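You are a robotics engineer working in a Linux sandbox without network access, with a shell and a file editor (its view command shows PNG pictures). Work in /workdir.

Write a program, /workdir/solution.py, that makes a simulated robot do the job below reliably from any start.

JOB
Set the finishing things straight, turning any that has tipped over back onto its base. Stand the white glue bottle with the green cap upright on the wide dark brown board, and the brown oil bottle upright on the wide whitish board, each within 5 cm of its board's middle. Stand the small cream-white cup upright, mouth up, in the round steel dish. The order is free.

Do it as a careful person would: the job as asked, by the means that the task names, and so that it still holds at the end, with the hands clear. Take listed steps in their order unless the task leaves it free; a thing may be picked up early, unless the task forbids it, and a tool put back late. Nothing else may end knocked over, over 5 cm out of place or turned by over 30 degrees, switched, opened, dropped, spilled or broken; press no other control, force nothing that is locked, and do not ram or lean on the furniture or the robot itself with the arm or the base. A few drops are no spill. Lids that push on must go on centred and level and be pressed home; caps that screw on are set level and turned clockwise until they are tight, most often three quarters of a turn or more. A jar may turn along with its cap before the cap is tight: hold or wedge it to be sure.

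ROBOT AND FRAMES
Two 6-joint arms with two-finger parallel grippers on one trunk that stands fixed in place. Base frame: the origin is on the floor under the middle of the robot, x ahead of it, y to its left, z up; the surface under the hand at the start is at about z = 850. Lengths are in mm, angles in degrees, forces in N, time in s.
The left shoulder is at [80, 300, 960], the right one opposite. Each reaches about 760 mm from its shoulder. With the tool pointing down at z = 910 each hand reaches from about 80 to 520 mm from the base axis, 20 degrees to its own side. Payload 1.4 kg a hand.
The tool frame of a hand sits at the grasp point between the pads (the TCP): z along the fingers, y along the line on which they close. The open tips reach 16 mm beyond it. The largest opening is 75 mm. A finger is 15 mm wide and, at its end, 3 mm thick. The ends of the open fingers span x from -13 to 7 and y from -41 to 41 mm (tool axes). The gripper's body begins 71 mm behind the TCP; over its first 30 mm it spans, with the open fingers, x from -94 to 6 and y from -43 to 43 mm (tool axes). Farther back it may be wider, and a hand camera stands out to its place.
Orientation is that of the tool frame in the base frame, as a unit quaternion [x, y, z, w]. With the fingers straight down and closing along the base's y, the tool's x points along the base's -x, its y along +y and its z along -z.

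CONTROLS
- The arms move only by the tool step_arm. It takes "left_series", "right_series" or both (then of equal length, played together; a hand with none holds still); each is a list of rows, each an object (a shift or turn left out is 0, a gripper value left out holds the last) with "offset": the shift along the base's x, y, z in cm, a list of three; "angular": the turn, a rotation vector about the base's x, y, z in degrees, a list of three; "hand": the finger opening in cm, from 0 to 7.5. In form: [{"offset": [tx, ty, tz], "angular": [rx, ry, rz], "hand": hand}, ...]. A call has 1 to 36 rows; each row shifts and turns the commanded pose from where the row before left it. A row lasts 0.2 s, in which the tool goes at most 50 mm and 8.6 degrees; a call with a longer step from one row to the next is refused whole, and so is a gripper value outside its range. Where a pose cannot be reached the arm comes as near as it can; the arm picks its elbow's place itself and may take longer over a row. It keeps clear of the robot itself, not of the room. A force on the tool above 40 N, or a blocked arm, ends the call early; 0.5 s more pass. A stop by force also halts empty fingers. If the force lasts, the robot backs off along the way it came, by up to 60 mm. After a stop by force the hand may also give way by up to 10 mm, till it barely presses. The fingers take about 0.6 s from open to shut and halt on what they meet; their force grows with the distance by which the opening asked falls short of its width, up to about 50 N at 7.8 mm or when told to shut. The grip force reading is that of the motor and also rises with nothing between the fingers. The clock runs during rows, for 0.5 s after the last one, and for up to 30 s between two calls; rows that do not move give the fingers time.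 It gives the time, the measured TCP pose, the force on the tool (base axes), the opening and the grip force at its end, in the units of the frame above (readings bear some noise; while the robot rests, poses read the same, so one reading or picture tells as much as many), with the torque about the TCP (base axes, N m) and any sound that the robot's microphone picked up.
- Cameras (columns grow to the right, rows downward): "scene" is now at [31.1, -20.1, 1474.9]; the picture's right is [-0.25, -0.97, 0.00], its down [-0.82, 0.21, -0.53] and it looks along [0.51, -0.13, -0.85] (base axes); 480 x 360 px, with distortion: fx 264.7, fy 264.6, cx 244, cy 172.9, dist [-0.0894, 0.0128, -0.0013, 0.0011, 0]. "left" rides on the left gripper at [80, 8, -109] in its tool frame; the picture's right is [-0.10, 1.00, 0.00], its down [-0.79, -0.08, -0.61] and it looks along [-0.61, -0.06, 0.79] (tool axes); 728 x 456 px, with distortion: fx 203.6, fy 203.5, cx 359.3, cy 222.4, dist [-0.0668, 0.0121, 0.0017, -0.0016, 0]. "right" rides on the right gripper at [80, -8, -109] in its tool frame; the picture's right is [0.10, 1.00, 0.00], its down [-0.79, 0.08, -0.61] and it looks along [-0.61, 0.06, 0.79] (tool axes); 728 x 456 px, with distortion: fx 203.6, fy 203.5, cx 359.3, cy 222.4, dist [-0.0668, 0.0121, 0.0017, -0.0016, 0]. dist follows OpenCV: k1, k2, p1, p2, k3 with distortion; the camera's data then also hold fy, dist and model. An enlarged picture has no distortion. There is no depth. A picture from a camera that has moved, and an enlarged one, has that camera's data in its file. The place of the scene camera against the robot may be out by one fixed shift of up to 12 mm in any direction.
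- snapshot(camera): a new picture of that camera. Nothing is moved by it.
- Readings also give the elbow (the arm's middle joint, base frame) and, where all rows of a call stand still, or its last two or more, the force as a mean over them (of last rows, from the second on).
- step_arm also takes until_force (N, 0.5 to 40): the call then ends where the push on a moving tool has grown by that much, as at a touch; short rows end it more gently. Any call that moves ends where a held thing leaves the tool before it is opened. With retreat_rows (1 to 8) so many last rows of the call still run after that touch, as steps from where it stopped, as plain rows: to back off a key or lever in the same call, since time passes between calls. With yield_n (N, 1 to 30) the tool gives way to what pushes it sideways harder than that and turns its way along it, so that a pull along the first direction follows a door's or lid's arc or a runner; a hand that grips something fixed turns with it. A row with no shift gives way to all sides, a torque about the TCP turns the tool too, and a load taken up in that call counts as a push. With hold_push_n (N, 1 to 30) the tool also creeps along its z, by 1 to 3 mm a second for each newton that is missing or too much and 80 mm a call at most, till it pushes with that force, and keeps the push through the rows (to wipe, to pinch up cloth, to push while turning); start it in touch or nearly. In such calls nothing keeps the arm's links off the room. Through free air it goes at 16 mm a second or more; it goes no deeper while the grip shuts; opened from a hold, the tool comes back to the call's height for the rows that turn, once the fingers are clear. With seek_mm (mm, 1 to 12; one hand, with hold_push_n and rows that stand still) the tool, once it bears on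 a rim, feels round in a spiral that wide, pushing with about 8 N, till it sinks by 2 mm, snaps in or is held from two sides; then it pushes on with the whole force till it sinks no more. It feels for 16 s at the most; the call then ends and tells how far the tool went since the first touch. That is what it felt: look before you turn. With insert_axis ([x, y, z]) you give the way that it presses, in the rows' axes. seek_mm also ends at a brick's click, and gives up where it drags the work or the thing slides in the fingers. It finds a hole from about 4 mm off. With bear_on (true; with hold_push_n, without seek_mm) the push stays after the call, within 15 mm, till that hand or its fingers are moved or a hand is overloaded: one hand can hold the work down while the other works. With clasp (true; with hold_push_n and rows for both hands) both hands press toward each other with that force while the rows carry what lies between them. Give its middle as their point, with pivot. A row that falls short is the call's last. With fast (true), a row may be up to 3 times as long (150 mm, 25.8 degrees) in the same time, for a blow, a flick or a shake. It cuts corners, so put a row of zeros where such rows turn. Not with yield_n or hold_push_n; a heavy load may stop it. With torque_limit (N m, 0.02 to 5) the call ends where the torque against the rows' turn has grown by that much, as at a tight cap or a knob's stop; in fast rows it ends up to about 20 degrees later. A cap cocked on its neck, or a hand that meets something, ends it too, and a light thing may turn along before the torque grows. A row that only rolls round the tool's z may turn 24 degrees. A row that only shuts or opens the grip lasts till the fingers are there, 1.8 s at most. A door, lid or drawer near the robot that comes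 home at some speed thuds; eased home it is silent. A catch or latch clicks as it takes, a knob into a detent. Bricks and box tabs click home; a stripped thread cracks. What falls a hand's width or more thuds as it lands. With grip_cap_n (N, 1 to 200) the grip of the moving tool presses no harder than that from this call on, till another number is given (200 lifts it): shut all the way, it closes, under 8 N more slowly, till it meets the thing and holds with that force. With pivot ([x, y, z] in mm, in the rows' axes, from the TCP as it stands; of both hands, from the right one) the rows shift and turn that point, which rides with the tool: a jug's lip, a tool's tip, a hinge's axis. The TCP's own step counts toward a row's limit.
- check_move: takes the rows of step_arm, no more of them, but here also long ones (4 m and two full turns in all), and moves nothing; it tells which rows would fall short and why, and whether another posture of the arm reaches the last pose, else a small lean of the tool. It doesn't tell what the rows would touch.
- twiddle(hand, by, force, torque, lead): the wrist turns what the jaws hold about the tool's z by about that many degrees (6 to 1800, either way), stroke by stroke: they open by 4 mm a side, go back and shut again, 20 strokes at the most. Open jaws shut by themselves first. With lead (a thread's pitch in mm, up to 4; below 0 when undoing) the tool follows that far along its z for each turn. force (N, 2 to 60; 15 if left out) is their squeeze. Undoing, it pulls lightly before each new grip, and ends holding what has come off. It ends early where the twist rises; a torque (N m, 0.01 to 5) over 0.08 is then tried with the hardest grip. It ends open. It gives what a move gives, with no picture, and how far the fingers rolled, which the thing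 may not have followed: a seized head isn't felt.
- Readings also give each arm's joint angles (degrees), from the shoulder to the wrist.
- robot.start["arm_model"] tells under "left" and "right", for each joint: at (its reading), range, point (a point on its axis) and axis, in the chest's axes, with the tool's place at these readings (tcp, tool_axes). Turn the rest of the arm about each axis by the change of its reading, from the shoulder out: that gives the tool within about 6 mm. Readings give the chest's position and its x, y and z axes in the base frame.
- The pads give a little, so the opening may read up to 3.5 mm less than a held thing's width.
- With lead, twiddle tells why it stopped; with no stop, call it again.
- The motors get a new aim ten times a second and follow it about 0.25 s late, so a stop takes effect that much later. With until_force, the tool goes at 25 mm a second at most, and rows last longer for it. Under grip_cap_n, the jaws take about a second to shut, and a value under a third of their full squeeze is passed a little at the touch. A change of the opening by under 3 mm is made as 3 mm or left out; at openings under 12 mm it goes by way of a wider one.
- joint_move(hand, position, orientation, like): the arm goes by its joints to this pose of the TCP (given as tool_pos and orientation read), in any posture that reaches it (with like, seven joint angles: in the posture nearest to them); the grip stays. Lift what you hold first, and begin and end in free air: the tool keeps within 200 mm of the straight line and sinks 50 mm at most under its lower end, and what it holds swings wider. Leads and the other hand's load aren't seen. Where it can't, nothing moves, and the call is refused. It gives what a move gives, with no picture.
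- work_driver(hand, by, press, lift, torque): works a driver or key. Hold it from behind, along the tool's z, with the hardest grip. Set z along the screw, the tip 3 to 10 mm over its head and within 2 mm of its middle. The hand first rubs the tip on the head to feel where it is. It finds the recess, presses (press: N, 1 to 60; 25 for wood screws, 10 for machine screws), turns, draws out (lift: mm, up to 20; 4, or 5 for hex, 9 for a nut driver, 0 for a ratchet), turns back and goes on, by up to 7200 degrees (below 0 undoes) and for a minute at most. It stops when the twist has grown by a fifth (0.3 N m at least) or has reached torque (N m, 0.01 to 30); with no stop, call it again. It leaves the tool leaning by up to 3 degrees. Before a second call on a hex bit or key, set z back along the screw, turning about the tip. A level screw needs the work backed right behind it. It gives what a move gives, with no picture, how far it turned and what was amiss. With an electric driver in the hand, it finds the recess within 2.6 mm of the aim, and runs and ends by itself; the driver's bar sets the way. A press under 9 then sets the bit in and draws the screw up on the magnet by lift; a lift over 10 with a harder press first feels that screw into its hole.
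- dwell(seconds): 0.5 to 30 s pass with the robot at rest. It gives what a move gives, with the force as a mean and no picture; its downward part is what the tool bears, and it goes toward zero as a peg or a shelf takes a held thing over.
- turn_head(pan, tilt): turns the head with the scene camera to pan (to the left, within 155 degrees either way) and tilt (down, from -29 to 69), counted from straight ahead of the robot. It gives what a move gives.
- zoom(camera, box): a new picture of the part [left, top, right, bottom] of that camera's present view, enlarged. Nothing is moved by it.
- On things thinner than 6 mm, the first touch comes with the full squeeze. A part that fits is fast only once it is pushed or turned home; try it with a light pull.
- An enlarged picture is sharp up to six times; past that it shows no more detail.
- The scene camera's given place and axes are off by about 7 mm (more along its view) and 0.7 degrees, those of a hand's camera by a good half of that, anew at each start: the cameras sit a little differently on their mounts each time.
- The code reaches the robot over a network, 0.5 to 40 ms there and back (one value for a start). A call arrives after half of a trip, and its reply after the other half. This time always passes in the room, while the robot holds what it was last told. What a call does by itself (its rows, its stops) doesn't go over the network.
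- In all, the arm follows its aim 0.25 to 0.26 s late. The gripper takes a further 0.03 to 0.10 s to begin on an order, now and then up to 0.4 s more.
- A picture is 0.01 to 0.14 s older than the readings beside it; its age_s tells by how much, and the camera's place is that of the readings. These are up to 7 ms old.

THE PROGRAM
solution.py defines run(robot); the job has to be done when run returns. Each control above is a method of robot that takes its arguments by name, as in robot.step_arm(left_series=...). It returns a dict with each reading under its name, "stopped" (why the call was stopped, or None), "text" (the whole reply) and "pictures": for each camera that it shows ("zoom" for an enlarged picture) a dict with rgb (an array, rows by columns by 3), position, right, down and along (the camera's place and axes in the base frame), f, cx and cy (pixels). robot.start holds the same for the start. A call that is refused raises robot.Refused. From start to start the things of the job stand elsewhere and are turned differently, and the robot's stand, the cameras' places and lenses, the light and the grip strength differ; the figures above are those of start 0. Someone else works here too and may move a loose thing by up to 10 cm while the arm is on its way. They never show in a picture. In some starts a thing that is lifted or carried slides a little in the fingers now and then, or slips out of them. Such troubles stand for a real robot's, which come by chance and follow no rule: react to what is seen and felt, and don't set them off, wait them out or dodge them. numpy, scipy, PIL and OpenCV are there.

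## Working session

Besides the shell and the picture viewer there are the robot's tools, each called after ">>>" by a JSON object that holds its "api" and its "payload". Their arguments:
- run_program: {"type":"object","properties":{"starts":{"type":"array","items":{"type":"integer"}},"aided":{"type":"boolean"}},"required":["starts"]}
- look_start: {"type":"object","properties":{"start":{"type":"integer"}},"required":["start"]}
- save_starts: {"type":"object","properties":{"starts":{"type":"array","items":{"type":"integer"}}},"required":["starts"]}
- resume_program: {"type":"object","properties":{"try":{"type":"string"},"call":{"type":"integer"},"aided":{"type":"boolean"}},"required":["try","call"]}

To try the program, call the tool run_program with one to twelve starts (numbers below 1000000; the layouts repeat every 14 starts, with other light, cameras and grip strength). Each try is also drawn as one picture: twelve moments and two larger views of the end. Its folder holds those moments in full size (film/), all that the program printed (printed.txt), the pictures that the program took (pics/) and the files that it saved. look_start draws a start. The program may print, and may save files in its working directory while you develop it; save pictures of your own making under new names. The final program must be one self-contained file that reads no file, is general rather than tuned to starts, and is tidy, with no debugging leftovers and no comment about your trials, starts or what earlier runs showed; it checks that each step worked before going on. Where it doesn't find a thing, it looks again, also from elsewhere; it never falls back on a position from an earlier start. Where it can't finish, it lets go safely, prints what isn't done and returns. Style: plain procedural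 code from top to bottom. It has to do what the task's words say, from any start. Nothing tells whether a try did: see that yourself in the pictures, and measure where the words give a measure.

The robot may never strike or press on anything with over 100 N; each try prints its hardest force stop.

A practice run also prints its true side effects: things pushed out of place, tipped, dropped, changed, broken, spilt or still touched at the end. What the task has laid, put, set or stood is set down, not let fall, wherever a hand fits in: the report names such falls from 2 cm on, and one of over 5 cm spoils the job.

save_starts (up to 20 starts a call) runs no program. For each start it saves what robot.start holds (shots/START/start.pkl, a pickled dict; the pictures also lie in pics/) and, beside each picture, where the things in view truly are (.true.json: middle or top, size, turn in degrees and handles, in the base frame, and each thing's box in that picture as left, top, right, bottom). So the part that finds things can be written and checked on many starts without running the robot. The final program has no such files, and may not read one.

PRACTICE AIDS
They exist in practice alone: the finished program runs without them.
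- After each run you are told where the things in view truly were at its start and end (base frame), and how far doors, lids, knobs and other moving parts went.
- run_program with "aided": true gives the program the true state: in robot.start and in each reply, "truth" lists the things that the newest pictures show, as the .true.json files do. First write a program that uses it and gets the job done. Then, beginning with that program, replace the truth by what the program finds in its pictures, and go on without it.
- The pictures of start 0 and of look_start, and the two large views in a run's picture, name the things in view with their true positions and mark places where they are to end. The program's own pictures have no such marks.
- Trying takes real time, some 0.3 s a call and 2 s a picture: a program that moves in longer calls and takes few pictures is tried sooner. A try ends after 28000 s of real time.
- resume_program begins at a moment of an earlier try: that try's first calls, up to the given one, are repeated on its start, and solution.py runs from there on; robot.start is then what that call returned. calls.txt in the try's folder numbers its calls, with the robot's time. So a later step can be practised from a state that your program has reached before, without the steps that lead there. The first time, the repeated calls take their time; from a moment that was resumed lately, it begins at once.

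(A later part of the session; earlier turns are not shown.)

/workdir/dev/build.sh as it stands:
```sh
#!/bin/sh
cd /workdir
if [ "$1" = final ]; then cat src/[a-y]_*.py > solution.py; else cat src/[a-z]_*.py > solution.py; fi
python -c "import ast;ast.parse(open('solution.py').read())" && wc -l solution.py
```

>>> {"api": "run_program", "payload": {"starts": [71,79,78], "aided": true}}

```text
start 71: the program ran to its end; ended at 415 s after 232 calls; force stops 0; side effects: none; picture: runs/014_start71/film.png
truly, at the start (base frame, mm): glue bottle middle [403.0, -228.0, 880.0], turned -10.0 degrees; walnut board middle [726.0, 75.0, 861.0], turned -98.0 degrees; oil bottle middle [564.0, 155.0, 944.0], turned -90.0 degrees; ash board middle [588.0, 295.0, 860.0], turned 167.0 degrees; oil dish middle [473.0, 27.0, 891.0], turned -85.0 degrees; spare dish top [563.0, -265.0, 864.0], turned 66.0 degrees; lid middle [389.0, -307.0, 880.0], turned -10.0 degrees; rubber stamp middle [515.0, 170.0, 889.0], turned -96.0 degrees; steel parts dish middle [563.0, -265.0, 871.0], turned 66.0 degrees; lid middle [564.0, 155.0, 1033.0], turned -90.0 degrees; tape measure middle [499.0, -106.0, 883.0], turned -94.0 degrees; duct tape middle [567.0, 40.0, 874.0], turned -90.0 degrees; oak rail middle [500.0, 620.0, 865.0], turned -90.0 degrees; middle bench drawer middle [579.0, 75.0, 695.0], slid to 0.0 (shut 0.0, open 360.0); right dowel middle [720.0, 510.0, 898.0], slid to 0.0 (shut 0.0, open 14.0); right bench drawer middle [579.0, -515.0, 695.0], slid to 0.0 (shut 0.0, open 360.0)
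truly, at the end (base frame, mm): glue bottle middle [734.0, 77.0, 956.0], turned 167.0 degrees; walnut board middle [726.0, 75.0, 861.0], turned -98.0 degrees; oil bottle middle [592.0, 297.0, 964.0], turned -70.0 degrees; ash board middle [588.0, 295.0, 860.0], turned 167.0 degrees; oil dish middle [568.0, -265.0, 887.0], turned -151.0 degrees; spare dish top [563.0, -265.0, 864.0], turned 66.0 degrees; oak rail middle [500.0, 620.0, 865.0], turned -90.0 degrees; vice screw bar middle [285.0, -800.0, 896.0], turned to 0.0 degrees (shut 0.0, open 200.0); vice jaw middle [360.0, -800.0, 920.0], slid to 0.0 (shut 0.0, open 80.0); ash offcut middle [415.0, 740.0, 862.0], turned -60.0 degrees; walnut offcut middle [480.0, 770.0, 862.0], turned -90.0 degrees; lid middle [592.0, 297.0, 1053.0], turned -70.0 degrees; steel parts dish middle [563.0, -265.0, 871.0], turned 66.0 degrees; oak stick middle [620.0, -630.0, 862.0], turned 0.0 degrees; wood shaving middle [640.0, -450.0, 852.0], turned -128.0 degrees; wood shaving middle [650.0, -520.0, 853.0], turned 8.0 degrees
truly, parts that move: middle bench drawer slides from 0 (shut) to 360 (open) mm: 0 at the start, 0 to 0 on the way, 0 at the end; right dowel slides from 0 (shut) to 14 (open) mm: 0 at the start, 0 to 0 on the way, 0 at the end; right bench drawer slides from 0 (shut) to 360 (open) mm: 0 at the start, 0 to 0 on the way, 0 at the end; vice screw bar turns from 0 (shut) to 200 (open) degrees: 0 at the start, 0 to 0 on the way, 0 at the end; vice jaw slides from 0 (shut) to 80 (open) mm: 0 at the start, 0 to 0 on the way, 0 at the end
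Both bottles and the cup stand upright on their places.

start 79: the program ran to its end; ended at 443 s after 252 calls; force stops 0; side effects: none; picture: runs/014_start79/film.png
truly, at the start (base frame, mm): glue bottle middle [541.0, -303.0, 879.0], turned -1.0 degrees; walnut board middle [742.0, -60.0, 861.0], turned -90.0 degrees; oil bottle middle [614.0, 105.0, 944.0], turned -90.0 degrees; ash board middle [746.0, 255.0, 860.0], turned 86.0 degrees; oil dish middle [523.0, -23.0, 891.0], turned -85.0 degrees; spare dish top [669.0, -339.0, 864.0], turned -61.0 degrees; rubber stamp middle [565.0, 120.0, 889.0], turned -96.0 degrees; lid middle [538.0, -382.0, 878.0], turned -1.0 degrees; oak rail middle [550.0, 570.0, 865.0], turned -90.0 degrees; vice screw bar middle [335.0, -850.0, 896.0], turned to 0.0 degrees (shut 0.0, open 200.0); vice jaw middle [410.0, -850.0, 920.0], slid to 0.0 (shut 0.0, open 80.0); lid middle [614.0, 105.0, 1033.0], turned -90.0 degrees; right bench drawer middle [629.0, -565.0, 695.0], slid to 0.0 (shut 0.0, open 360.0); oak stick middle [670.0, -680.0, 862.0], turned 0.0 degrees; duct tape middle [617.0, -10.0, 874.0], turned -90.0 degrees; ash offcut middle [465.0, 690.0, 862.0], turned -60.0 degrees
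truly, at the end (base frame, mm): glue bottle middle [735.0, -53.0, 956.0], turned 59.0 degrees; walnut board middle [742.0, -60.0, 861.0], turned -90.0 degrees; oil bottle middle [752.0, 255.0, 964.0], turned -87.0 degrees; ash board middle [746.0, 255.0, 860.0], turned 86.0 degrees; oil dish middle [671.0, -340.0, 887.0], turned -177.0 degrees; spare dish top [669.0, -339.0, 864.0], turned -61.0 degrees; ash offcut middle [465.0, 690.0, 862.0], turned -60.0 degrees; oak rail middle [550.0, 570.0, 865.0], turned -90.0 degrees; vice screw bar middle [335.0, -850.0, 896.0], turned to 0.0 degrees (shut 0.0, open 200.0); vice jaw middle [410.0, -850.0, 920.0], slid to 0.0 (shut 0.0, open 80.0); walnut offcut middle [530.0, 720.0, 862.0], turned -90.0 degrees
truly, parts that move: vice screw bar turns from 0 (shut) to 200 (open) degrees: 0 at the start, 0 to 0 on the way, 0 at the end; vice jaw slides from 0 (shut) to 80 (open) mm: 0 at the start, 0 to 0 on the way, 0 at the end; right bench drawer slides from 0 (shut) to 360 (open) mm: 0 at the start, 0 to 0 on the way, 0 at the end; right dowel slides from 0 (shut) to 14 (open) mm: 0 at the start, 0 to 0 on the way, 0 at the end; middle bench drawer slides from 0 (shut) to 360 (open) mm: 0 at the start, 0 to 0 on the way, 0 at the end; left bench drawer slides from 0 (shut) to 360 (open) mm: 0 at the start, 0 to 0 on the way, 0 at the end
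Trouble: the left arm was stopped: stopped in row 7 (left hand): the held thing left the tool; the commanded pose is now the measured one
Trouble: the left arm was stopped: stopped in row 6 (left hand): the held thing left the tool; the commanded pose is now the measured one
Both bottles and the cup stand upright on their places.

start 78: the program ran to its end; ended at 320 s after 183 calls; force stops 0; side effects: none; picture: runs/014_start78/film.png
truly, at the start (base frame, mm): glue bottle middle [491.0, -253.0, 879.0], turned -1.0 degrees; walnut board middle [700.0, 10.0, 861.0], turned -82.0 degrees; oil bottle middle [564.0, 155.0, 944.0], turned -90.0 degrees; ash board middle [674.0, 273.0, 860.0], turned 87.0 degrees; oil dish middle [473.0, 27.0, 891.0], turned -85.0 degrees; spare dish top [617.0, -261.0, 864.0], turned 117.0 degrees; rubber stamp middle [515.0, 170.0, 889.0], turned -96.0 degrees; lid middle [488.0, -332.0, 878.0], turned -1.0 degrees; lid middle [564.0, 155.0, 1033.0], turned -90.0 degrees; vice jaw middle [360.0, -800.0, 920.0], slid to 0.0 (shut 0.0, open 80.0); oak stick middle [620.0, -630.0, 862.0], turned 0.0 degrees; right bench drawer middle [579.0, -515.0, 695.0], slid to 0.0 (shut 0.0, open 360.0); duct tape middle [567.0, 40.0, 874.0], turned -90.0 degrees; oak rail middle [500.0, 620.0, 865.0], turned -90.0 degrees; walnut stick middle [620.0, -705.0, 862.0], turned 5.0 degrees; middle bench drawer middle [579.0, 75.0, 695.0], slid to 0.0 (shut 0.0, open 360.0)
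truly, at the end (base frame, mm): glue bottle middle [706.0, 12.0, 956.0], turned 53.0 degrees; walnut board middle [700.0, 10.0, 861.0], turned -82.0 degrees; oil bottle middle [680.0, 271.0, 964.0], turned -74.0 degrees; ash board middle [674.0, 273.0, 860.0], turned 87.0 degrees; oil dish middle [617.0, -262.0, 887.0], turned -172.0 degrees; spare dish top [617.0, -261.0, 864.0], turned 117.0 degrees; oak rail middle [500.0, 620.0, 865.0], turned -90.0 degrees; vice screw bar middle [285.0, -800.0, 896.0], turned to 0.0 degrees (shut 0.0, open 200.0); vice jaw middle [360.0, -800.0, 920.0], slid to 0.0 (shut 0.0, open 80.0); ash offcut middle [415.0, 740.0, 862.0], turned -60.0 degrees; walnut offcut middle [480.0, 770.0, 862.0], turned -90.0 degrees; oak stick middle [620.0, -630.0, 862.0], turned 0.0 degrees; wood shaving middle [640.0, -450.0, 852.0], turned -128.0 degrees; rubber stamp middle [515.0, 170.0, 889.0], turned -96.0 degrees; wood shaving middle [650.0, -520.0, 853.0], turned 8.0 degrees
truly, parts that move: vice jaw slides from 0 (shut) to 80 (open) mm: 0 at the start, 0 to 0 on the way, 0 at the end; right bench drawer slides from 0 (shut) to 360 (open) mm: 0 at the start, 0 to 0 on the way, 0 at the end; middle bench drawer slides from 0 (shut) to 360 (open) mm: 0 at the start, 0 to 0 on the way, 0 at the end; right dowel slides from 0 (shut) to 14 (open) mm: 0 at the start, 0 to 0 on the way, 0 at the end; vice screw bar turns from 0 (shut) to 200 (open) degrees: 0 at the start, 0 to 0 on the way, 0 at the end
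Both bottles and the cup stand upright on their places.
```

```bash
cd /workdir; grep -h rival runs/014*/dev.txt; grep -E '>>>|!!|PLAN|placing|~~ truth|lowered' runs/014_start79/dev.txt | cut -c1-210 | head -70
```

```text
[337.5]   rival best 0.50 tilt 93
[245.7]   rival best 0.39 tilt 66
[365.6]   rival best 0.39 tilt 81
[ 61.2] PLAN oil bottle left [  5.   0. 100.] lean 18 q [-19.  31. 102. -26.   1.  -4.]   1.3s call 32
[ 91.8]       ~~ truth oil bottle [612.0, 104.0, 947.0] -> [623.0, 95.0, 944.0] tilt 1 call 51
[ 91.8]   !! call 51 stopped in row 7 (left hand): the held thing left the tool; the commanded pose is now the measured one | left joints allow a turn about the tool's z of: [120.0, -110.0] stopped in row 7 (le
[ 93.6] >>> Trouble: the left arm was stopped: stopped in row 7 (left hand): the held thing left the tool; the commanded pose is now the measured one call 51
[100.3]   lowered to [  1.4   0.6 109.1] [-0.4 -1.1  0.2] 0.8/3 0.4/3 0.2/5 0.3/4 relax [0.3 0.5 1.4]
[116.9] PLAN oil bottle left [  5.   0. 100.] lean 18 q [-19.  34.  97. -24.   2.  -4.]   1.5s call 65
[156.4]       ~~ truth oil bottle [623.0, 96.0, 948.0] -> [634.0, 94.0, 944.0] tilt 0 call 89
[156.4]   !! call 89 stopped in row 6 (left hand): the held thing left the tool; the commanded pose is now the measured one | left joints allow a turn about the tool's z of: [120.0, -110.0] stopped in row 6 (le
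[158.0] >>> Trouble: the left arm was stopped: stopped in row 6 (left hand): the held thing left the tool; the commanded pose is now the measured one call 89
[164.7]   lowered to [  0.1  -0.9 116.9] [-0.4 -1.2 -0.1] 0.9/2 0.2/3 0.2/4 0.2/5 relax [-0.3 -0.5  1.1]
[181.2] PLAN oil bottle left [  5.   0. 100.] lean 18 q [-23.  37.  93. -21. -13.  -9.]   1.4s call 104
[214.5]       ~~ truth oil bottle [633.0, 95.0, 948.0] -> [635.0, 94.0, 992.0] tilt 0 call 123
[216.9]   placing (array([752.4, 268.7, 870. ]), array([-4., 53., 59., -5., -2., -4.])) 0.0s
[216.9]       ~~ truth oil bottle [635.0, 94.0, 992.0] -> [665.0, 158.0, 1043.0] tilt 3 call 125
[221.1]       ~~ truth oil bottle [665.0, 158.0, 1043.0] -> [706.0, 204.0, 1029.0] tilt 8 call 126
[223.0]       ~~ truth oil bottle [706.0, 204.0, 1029.0] -> [752.0, 251.0, 1013.0] tilt 1 call 127
[224.9]   placing (array([752.4, 268.7, 870. ]), array([-4., 53., 58., -4., -2., -5.])) 0.0s
[224.9]       ~~ truth oil bottle [752.0, 251.0, 1013.0] -> [752.0, 254.0, 1011.0] tilt 1 call 130
[227.3]       ~~ truth oil bottle [752.0, 254.0, 1011.0] -> [751.0, 254.0, 1004.0] tilt 2 call 131
[228.4]       ~~ truth oil bottle [751.0, 254.0, 1004.0] -> [751.0, 254.0, 992.0] tilt 2 call 132
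[229.6]       ~~ truth oil bottle [751.0, 254.0, 992.0] -> [751.0, 254.0, 982.0] tilt 2 call 133
[230.7]       ~~ truth oil bottle [751.0, 254.0, 982.0] -> [751.0, 254.0, 967.0] tilt 2 call 134
[239.3]   lowered to [1.  0.4 6.5] [ 0.  -0.6  0. ] 2.6/0 6.5/-0 11.8/-2 10.4/-1 14.5/-1 2.2/-2 0.4/-1 0.0/-2 0.8/-4 -0.5/-2 relax [-0.   0.2 -1.5]
[255.0] PLAN glue bottle right [ 5.  0. 86.] lean 6 q [-8. 50. 58. 69. -7. 82.]   6.1s call 149
[293.4]       ~~ truth glue bottle [538.0, -303.0, 879.0] -> [540.0, -304.0, 883.0] tilt 90 call 169
[294.8]       ~~ truth glue bottle [540.0, -304.0, 883.0] -> [528.0, -313.0, 924.0] tilt 90 call 170
[297.1]       ~~ truth glue bottle [528.0, -313.0, 924.0] -> [524.0, -317.0, 930.0] tilt 90 call 171
[298.4]   placing (array([738.6, -48.9, 872. ]), array([ 14.,  61.,  57., -23., -31.,  -6.])) 0.2s
[298.4]       ~~ truth glue bottle [524.0, -317.0, 930.0] -> [574.0, -243.0, 996.0] tilt 84 call 173
[307.1]       ~~ truth glue bottle [574.0, -243.0, 996.0] -> [659.0, -141.0, 1025.0] tilt 51 call 174
[311.2]       ~~ truth glue bottle [659.0, -141.0, 1025.0] -> [732.0, -52.0, 1005.0] tilt 3 call 175
[315.6]       ~~ truth glue bottle [732.0, -52.0, 1005.0] -> [735.0, -52.0, 1006.0] tilt 3 call 176
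[316.8]   placing (array([738.6, -48.9, 872. ]), array([ 14.,  61.,  53., -16., -31.,  -8.])) 0.2s
[316.8]       ~~ truth glue bottle [735.0, -52.0, 1006.0] -> [736.0, -55.0, 997.0] tilt 0 call 179
[319.6]       ~~ truth glue bottle [736.0, -55.0, 997.0] -> [735.0, -55.0, 988.0] tilt 1 call 180
[320.8]       ~~ truth glue bottle [735.0, -55.0, 988.0] -> [736.0, -55.0, 980.0] tilt 1 call 181
[321.9]       ~~ truth glue bottle [736.0, -55.0, 980.0] -> [734.0, -55.0, 967.0] tilt 1 call 182
[323.0]       ~~ truth glue bottle [734.0, -55.0, 967.0] -> [735.0, -55.0, 961.0] tilt 2 call 183
[331.6]   lowered to [-0.6 -0.6  6.8] [-0.2  0.2  0.2] 9.2/-3 8.6/-1 8.2/-2 12.5/-1 3.1/-2 2.2/-2 1.1/-2 1.4/-1 0.3/-2 0.3/-1 relax [ 0.3 -0.7 -0.4]
[351.7] PLAN cup right [  0.  -40.5  34. ] lean 44 q [ 22.  26. 117. -37. -31. -39.]   0.4s call 199
[384.4]       ~~ truth cup [525.0, -24.0, 891.0] -> [522.0, -25.0, 891.0] tilt 45 call 215
[386.7]       ~~ truth cup [521.0, -26.0, 891.0] -> [524.0, -24.0, 898.0] tilt 46 call 217
[388.0]       ~~ truth cup [524.0, -24.0, 898.0] -> [514.0, -37.0, 950.0] tilt 48 call 218
[390.4]       ~~ truth cup [514.0, -37.0, 950.0] -> [509.0, -39.0, 945.0] tilt 47 call 219
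[391.5]   placing (array([ 675.4, -329.3,  864. ]), array([-7., 44., 70., 18.,  2., 16.])) 0.0s
[391.5]       ~~ truth cup [509.0, -39.0, 945.0] -> [545.0, -128.0, 995.0] tilt 24 call 221
[399.2]       ~~ truth cup [545.0, -128.0, 995.0] -> [610.0, -229.0, 984.0] tilt 3 call 222
[402.7]       ~~ truth cup [610.0, -229.0, 984.0] -> [673.0, -334.0, 941.0] tilt 1 call 223
[405.3]   placing (array([ 671.3, -334.4,  864. ]), array([-8., 43., 72., 18.,  2., 16.])) 0.0s
[405.3]       ~~ truth cup [674.0, -335.0, 941.0] -> [669.0, -340.0, 929.0] tilt 2 call 227
[409.0]       ~~ truth cup [669.0, -340.0, 929.0] -> [666.0, -339.0, 914.0] tilt 3 call 228
[410.1]       ~~ truth cup [666.0, -339.0, 914.0] -> [668.0, -339.0, 905.0] tilt 2 call 229
[411.3]       ~~ truth cup [668.0, -339.0, 905.0] -> [667.0, -339.0, 902.0] tilt 1 call 230
[419.3]       ~~ truth cup [669.0, -340.0, 895.0] -> [668.0, -340.0, 891.0] tilt 2 call 237
[426.3]   lowered to [ 3.2 -0.7  2. ] [-0.2 -0.8 -0. ] 10.7/-1 14.5/-2 8.6/-2 4.0/-2 0.7/-2 -0.8/-3 -0.7/-2 2.5/-1 2.2/-0 3.5/0 4.2/1 3.5/-0 0.4/1 0.8/2 0.1/-1 relax [-0.6  0.1  0.5]
[441.4] >>> Both bottles and the cup stand upright on their places. call 252
```

```bash
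cd /workdir; python - <<'E'
import cv2,numpy as np,json
d='runs/013_start78/pics/'
ims=[]
for n in ['055_left','072_left','078_zoom','079_zoom','086_zoom','087_zoom','089_zoom','096_left','103_left']:
    im=cv2.imread(d+n+'.png'); im=cv2.resize(im,(540,380)); cv2.putText(im,n,(5,25),0,0.8,(0,255,255),2); ims.append(im)
cv2.imwrite('dev/t.png',np.vstack([np.hstack(ims[i:i+3]) for i in (0,3,6)]))
E
sed -n '40,75p' runs/013_start78/calls.txt | tr '\n' ';'
```

```text
40 77.3 s step_arm;41 77.4 s snapshot;42 79.8 s step_arm;43 81.2 s step_arm;44 81.2 s snapshot;45 83.2 s step_arm;46 84.3 s step_arm;47 87.0 s step_arm;48 88.3 s step_arm;49 89.4 s step_arm;50 90.6 s step_arm;51 91.7 s step_arm;52 92.8 s step_arm;53 94.5 s step_arm;54 95.8 s step_arm;55 97.1 s step_arm;56 99.2 s step_arm;57 100.7 s step_arm;58 100.8 s snapshot;59 104.4 s step_arm;60 107.2 s step_arm;61 108.3 s step_arm;62 110.6 s step_arm;63 110.6 s zoom;64 112.4 s zoom;65 112.7 s zoom;66 113.7 s zoom;67 120.8 s step_arm;68 122.0 s step_arm;69 122.0 s zoom;70 128.8 s zoom;71 130.5 s zoom;72 139.0 s step_arm;73 147.3 s step_arm;74 153.4 s step_arm;75 153.4 s zoom;
```

View /workdir/dev/t.png

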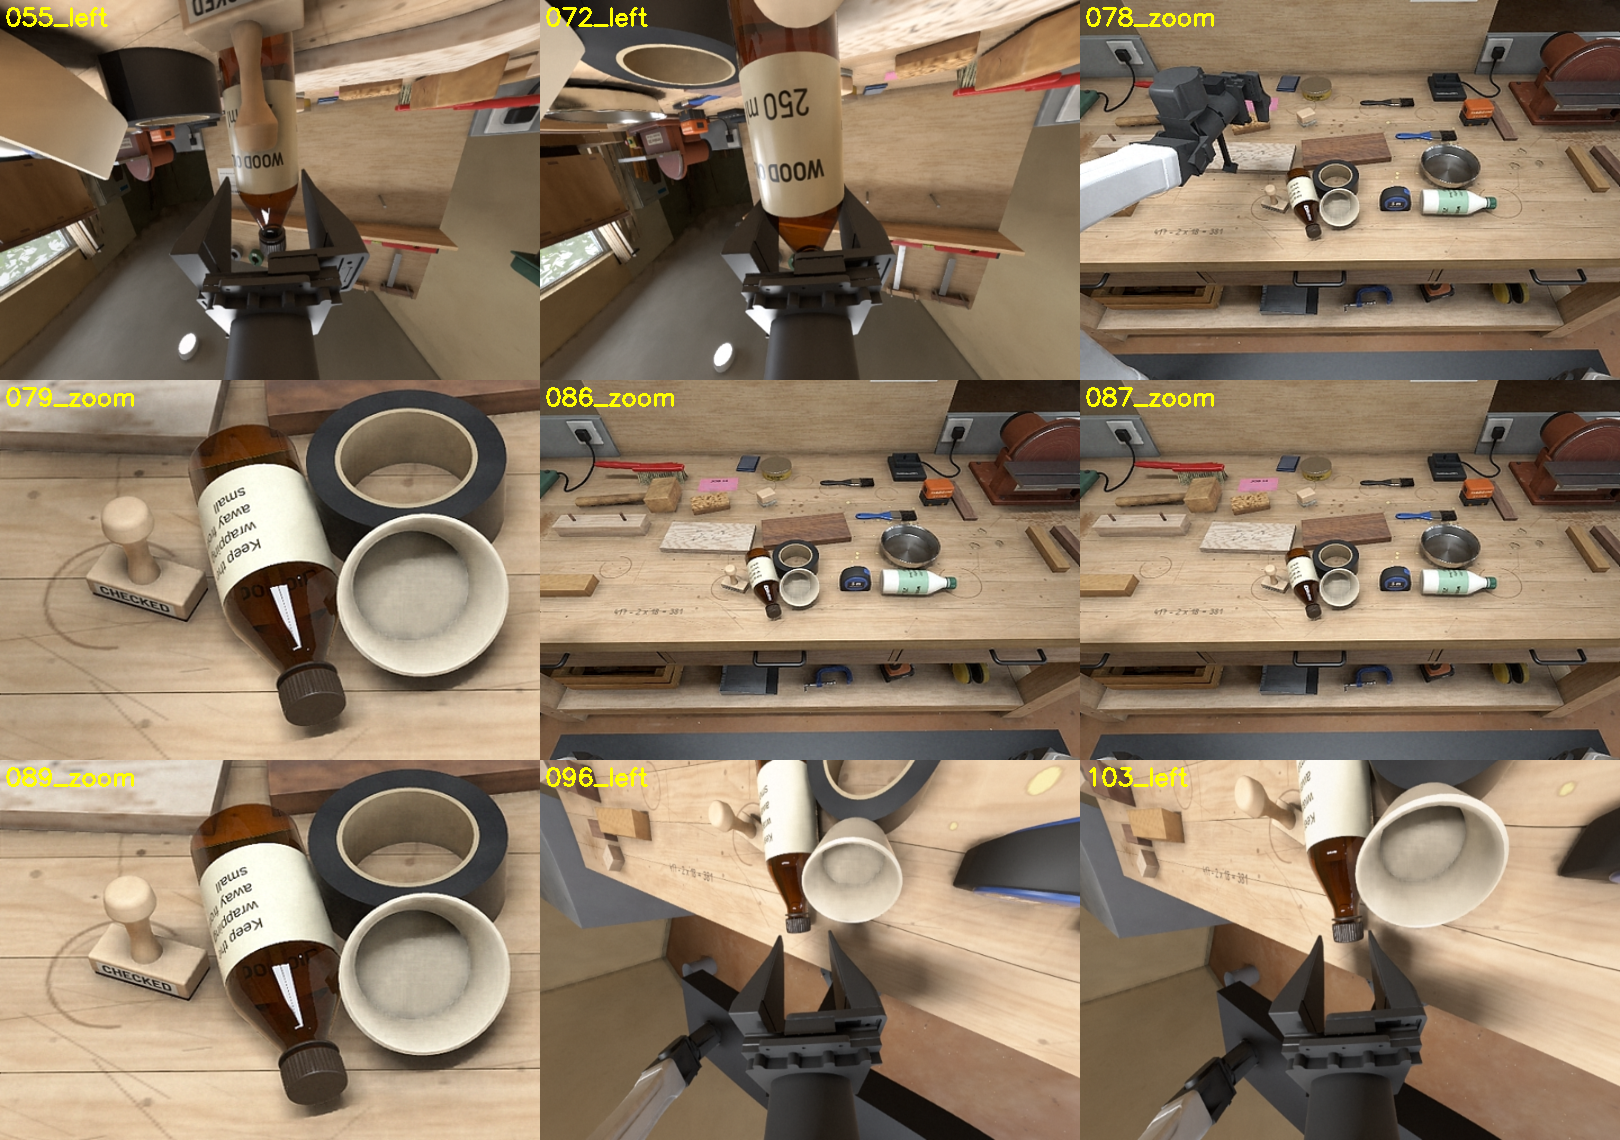

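```bash
cd /workdir; dev/build.sh final; awk 'length>120' solution.py | wc -l; grep -c "DEV HARNESS" solution.py
```

```text
1222 solution.py
0
0
```

>>> {"api": "run_program", "payload": {"starts": [11,13]}}

```text
start 11: the simulator could not run this start; take another

start 13: the simulator could not run this start; take another
```

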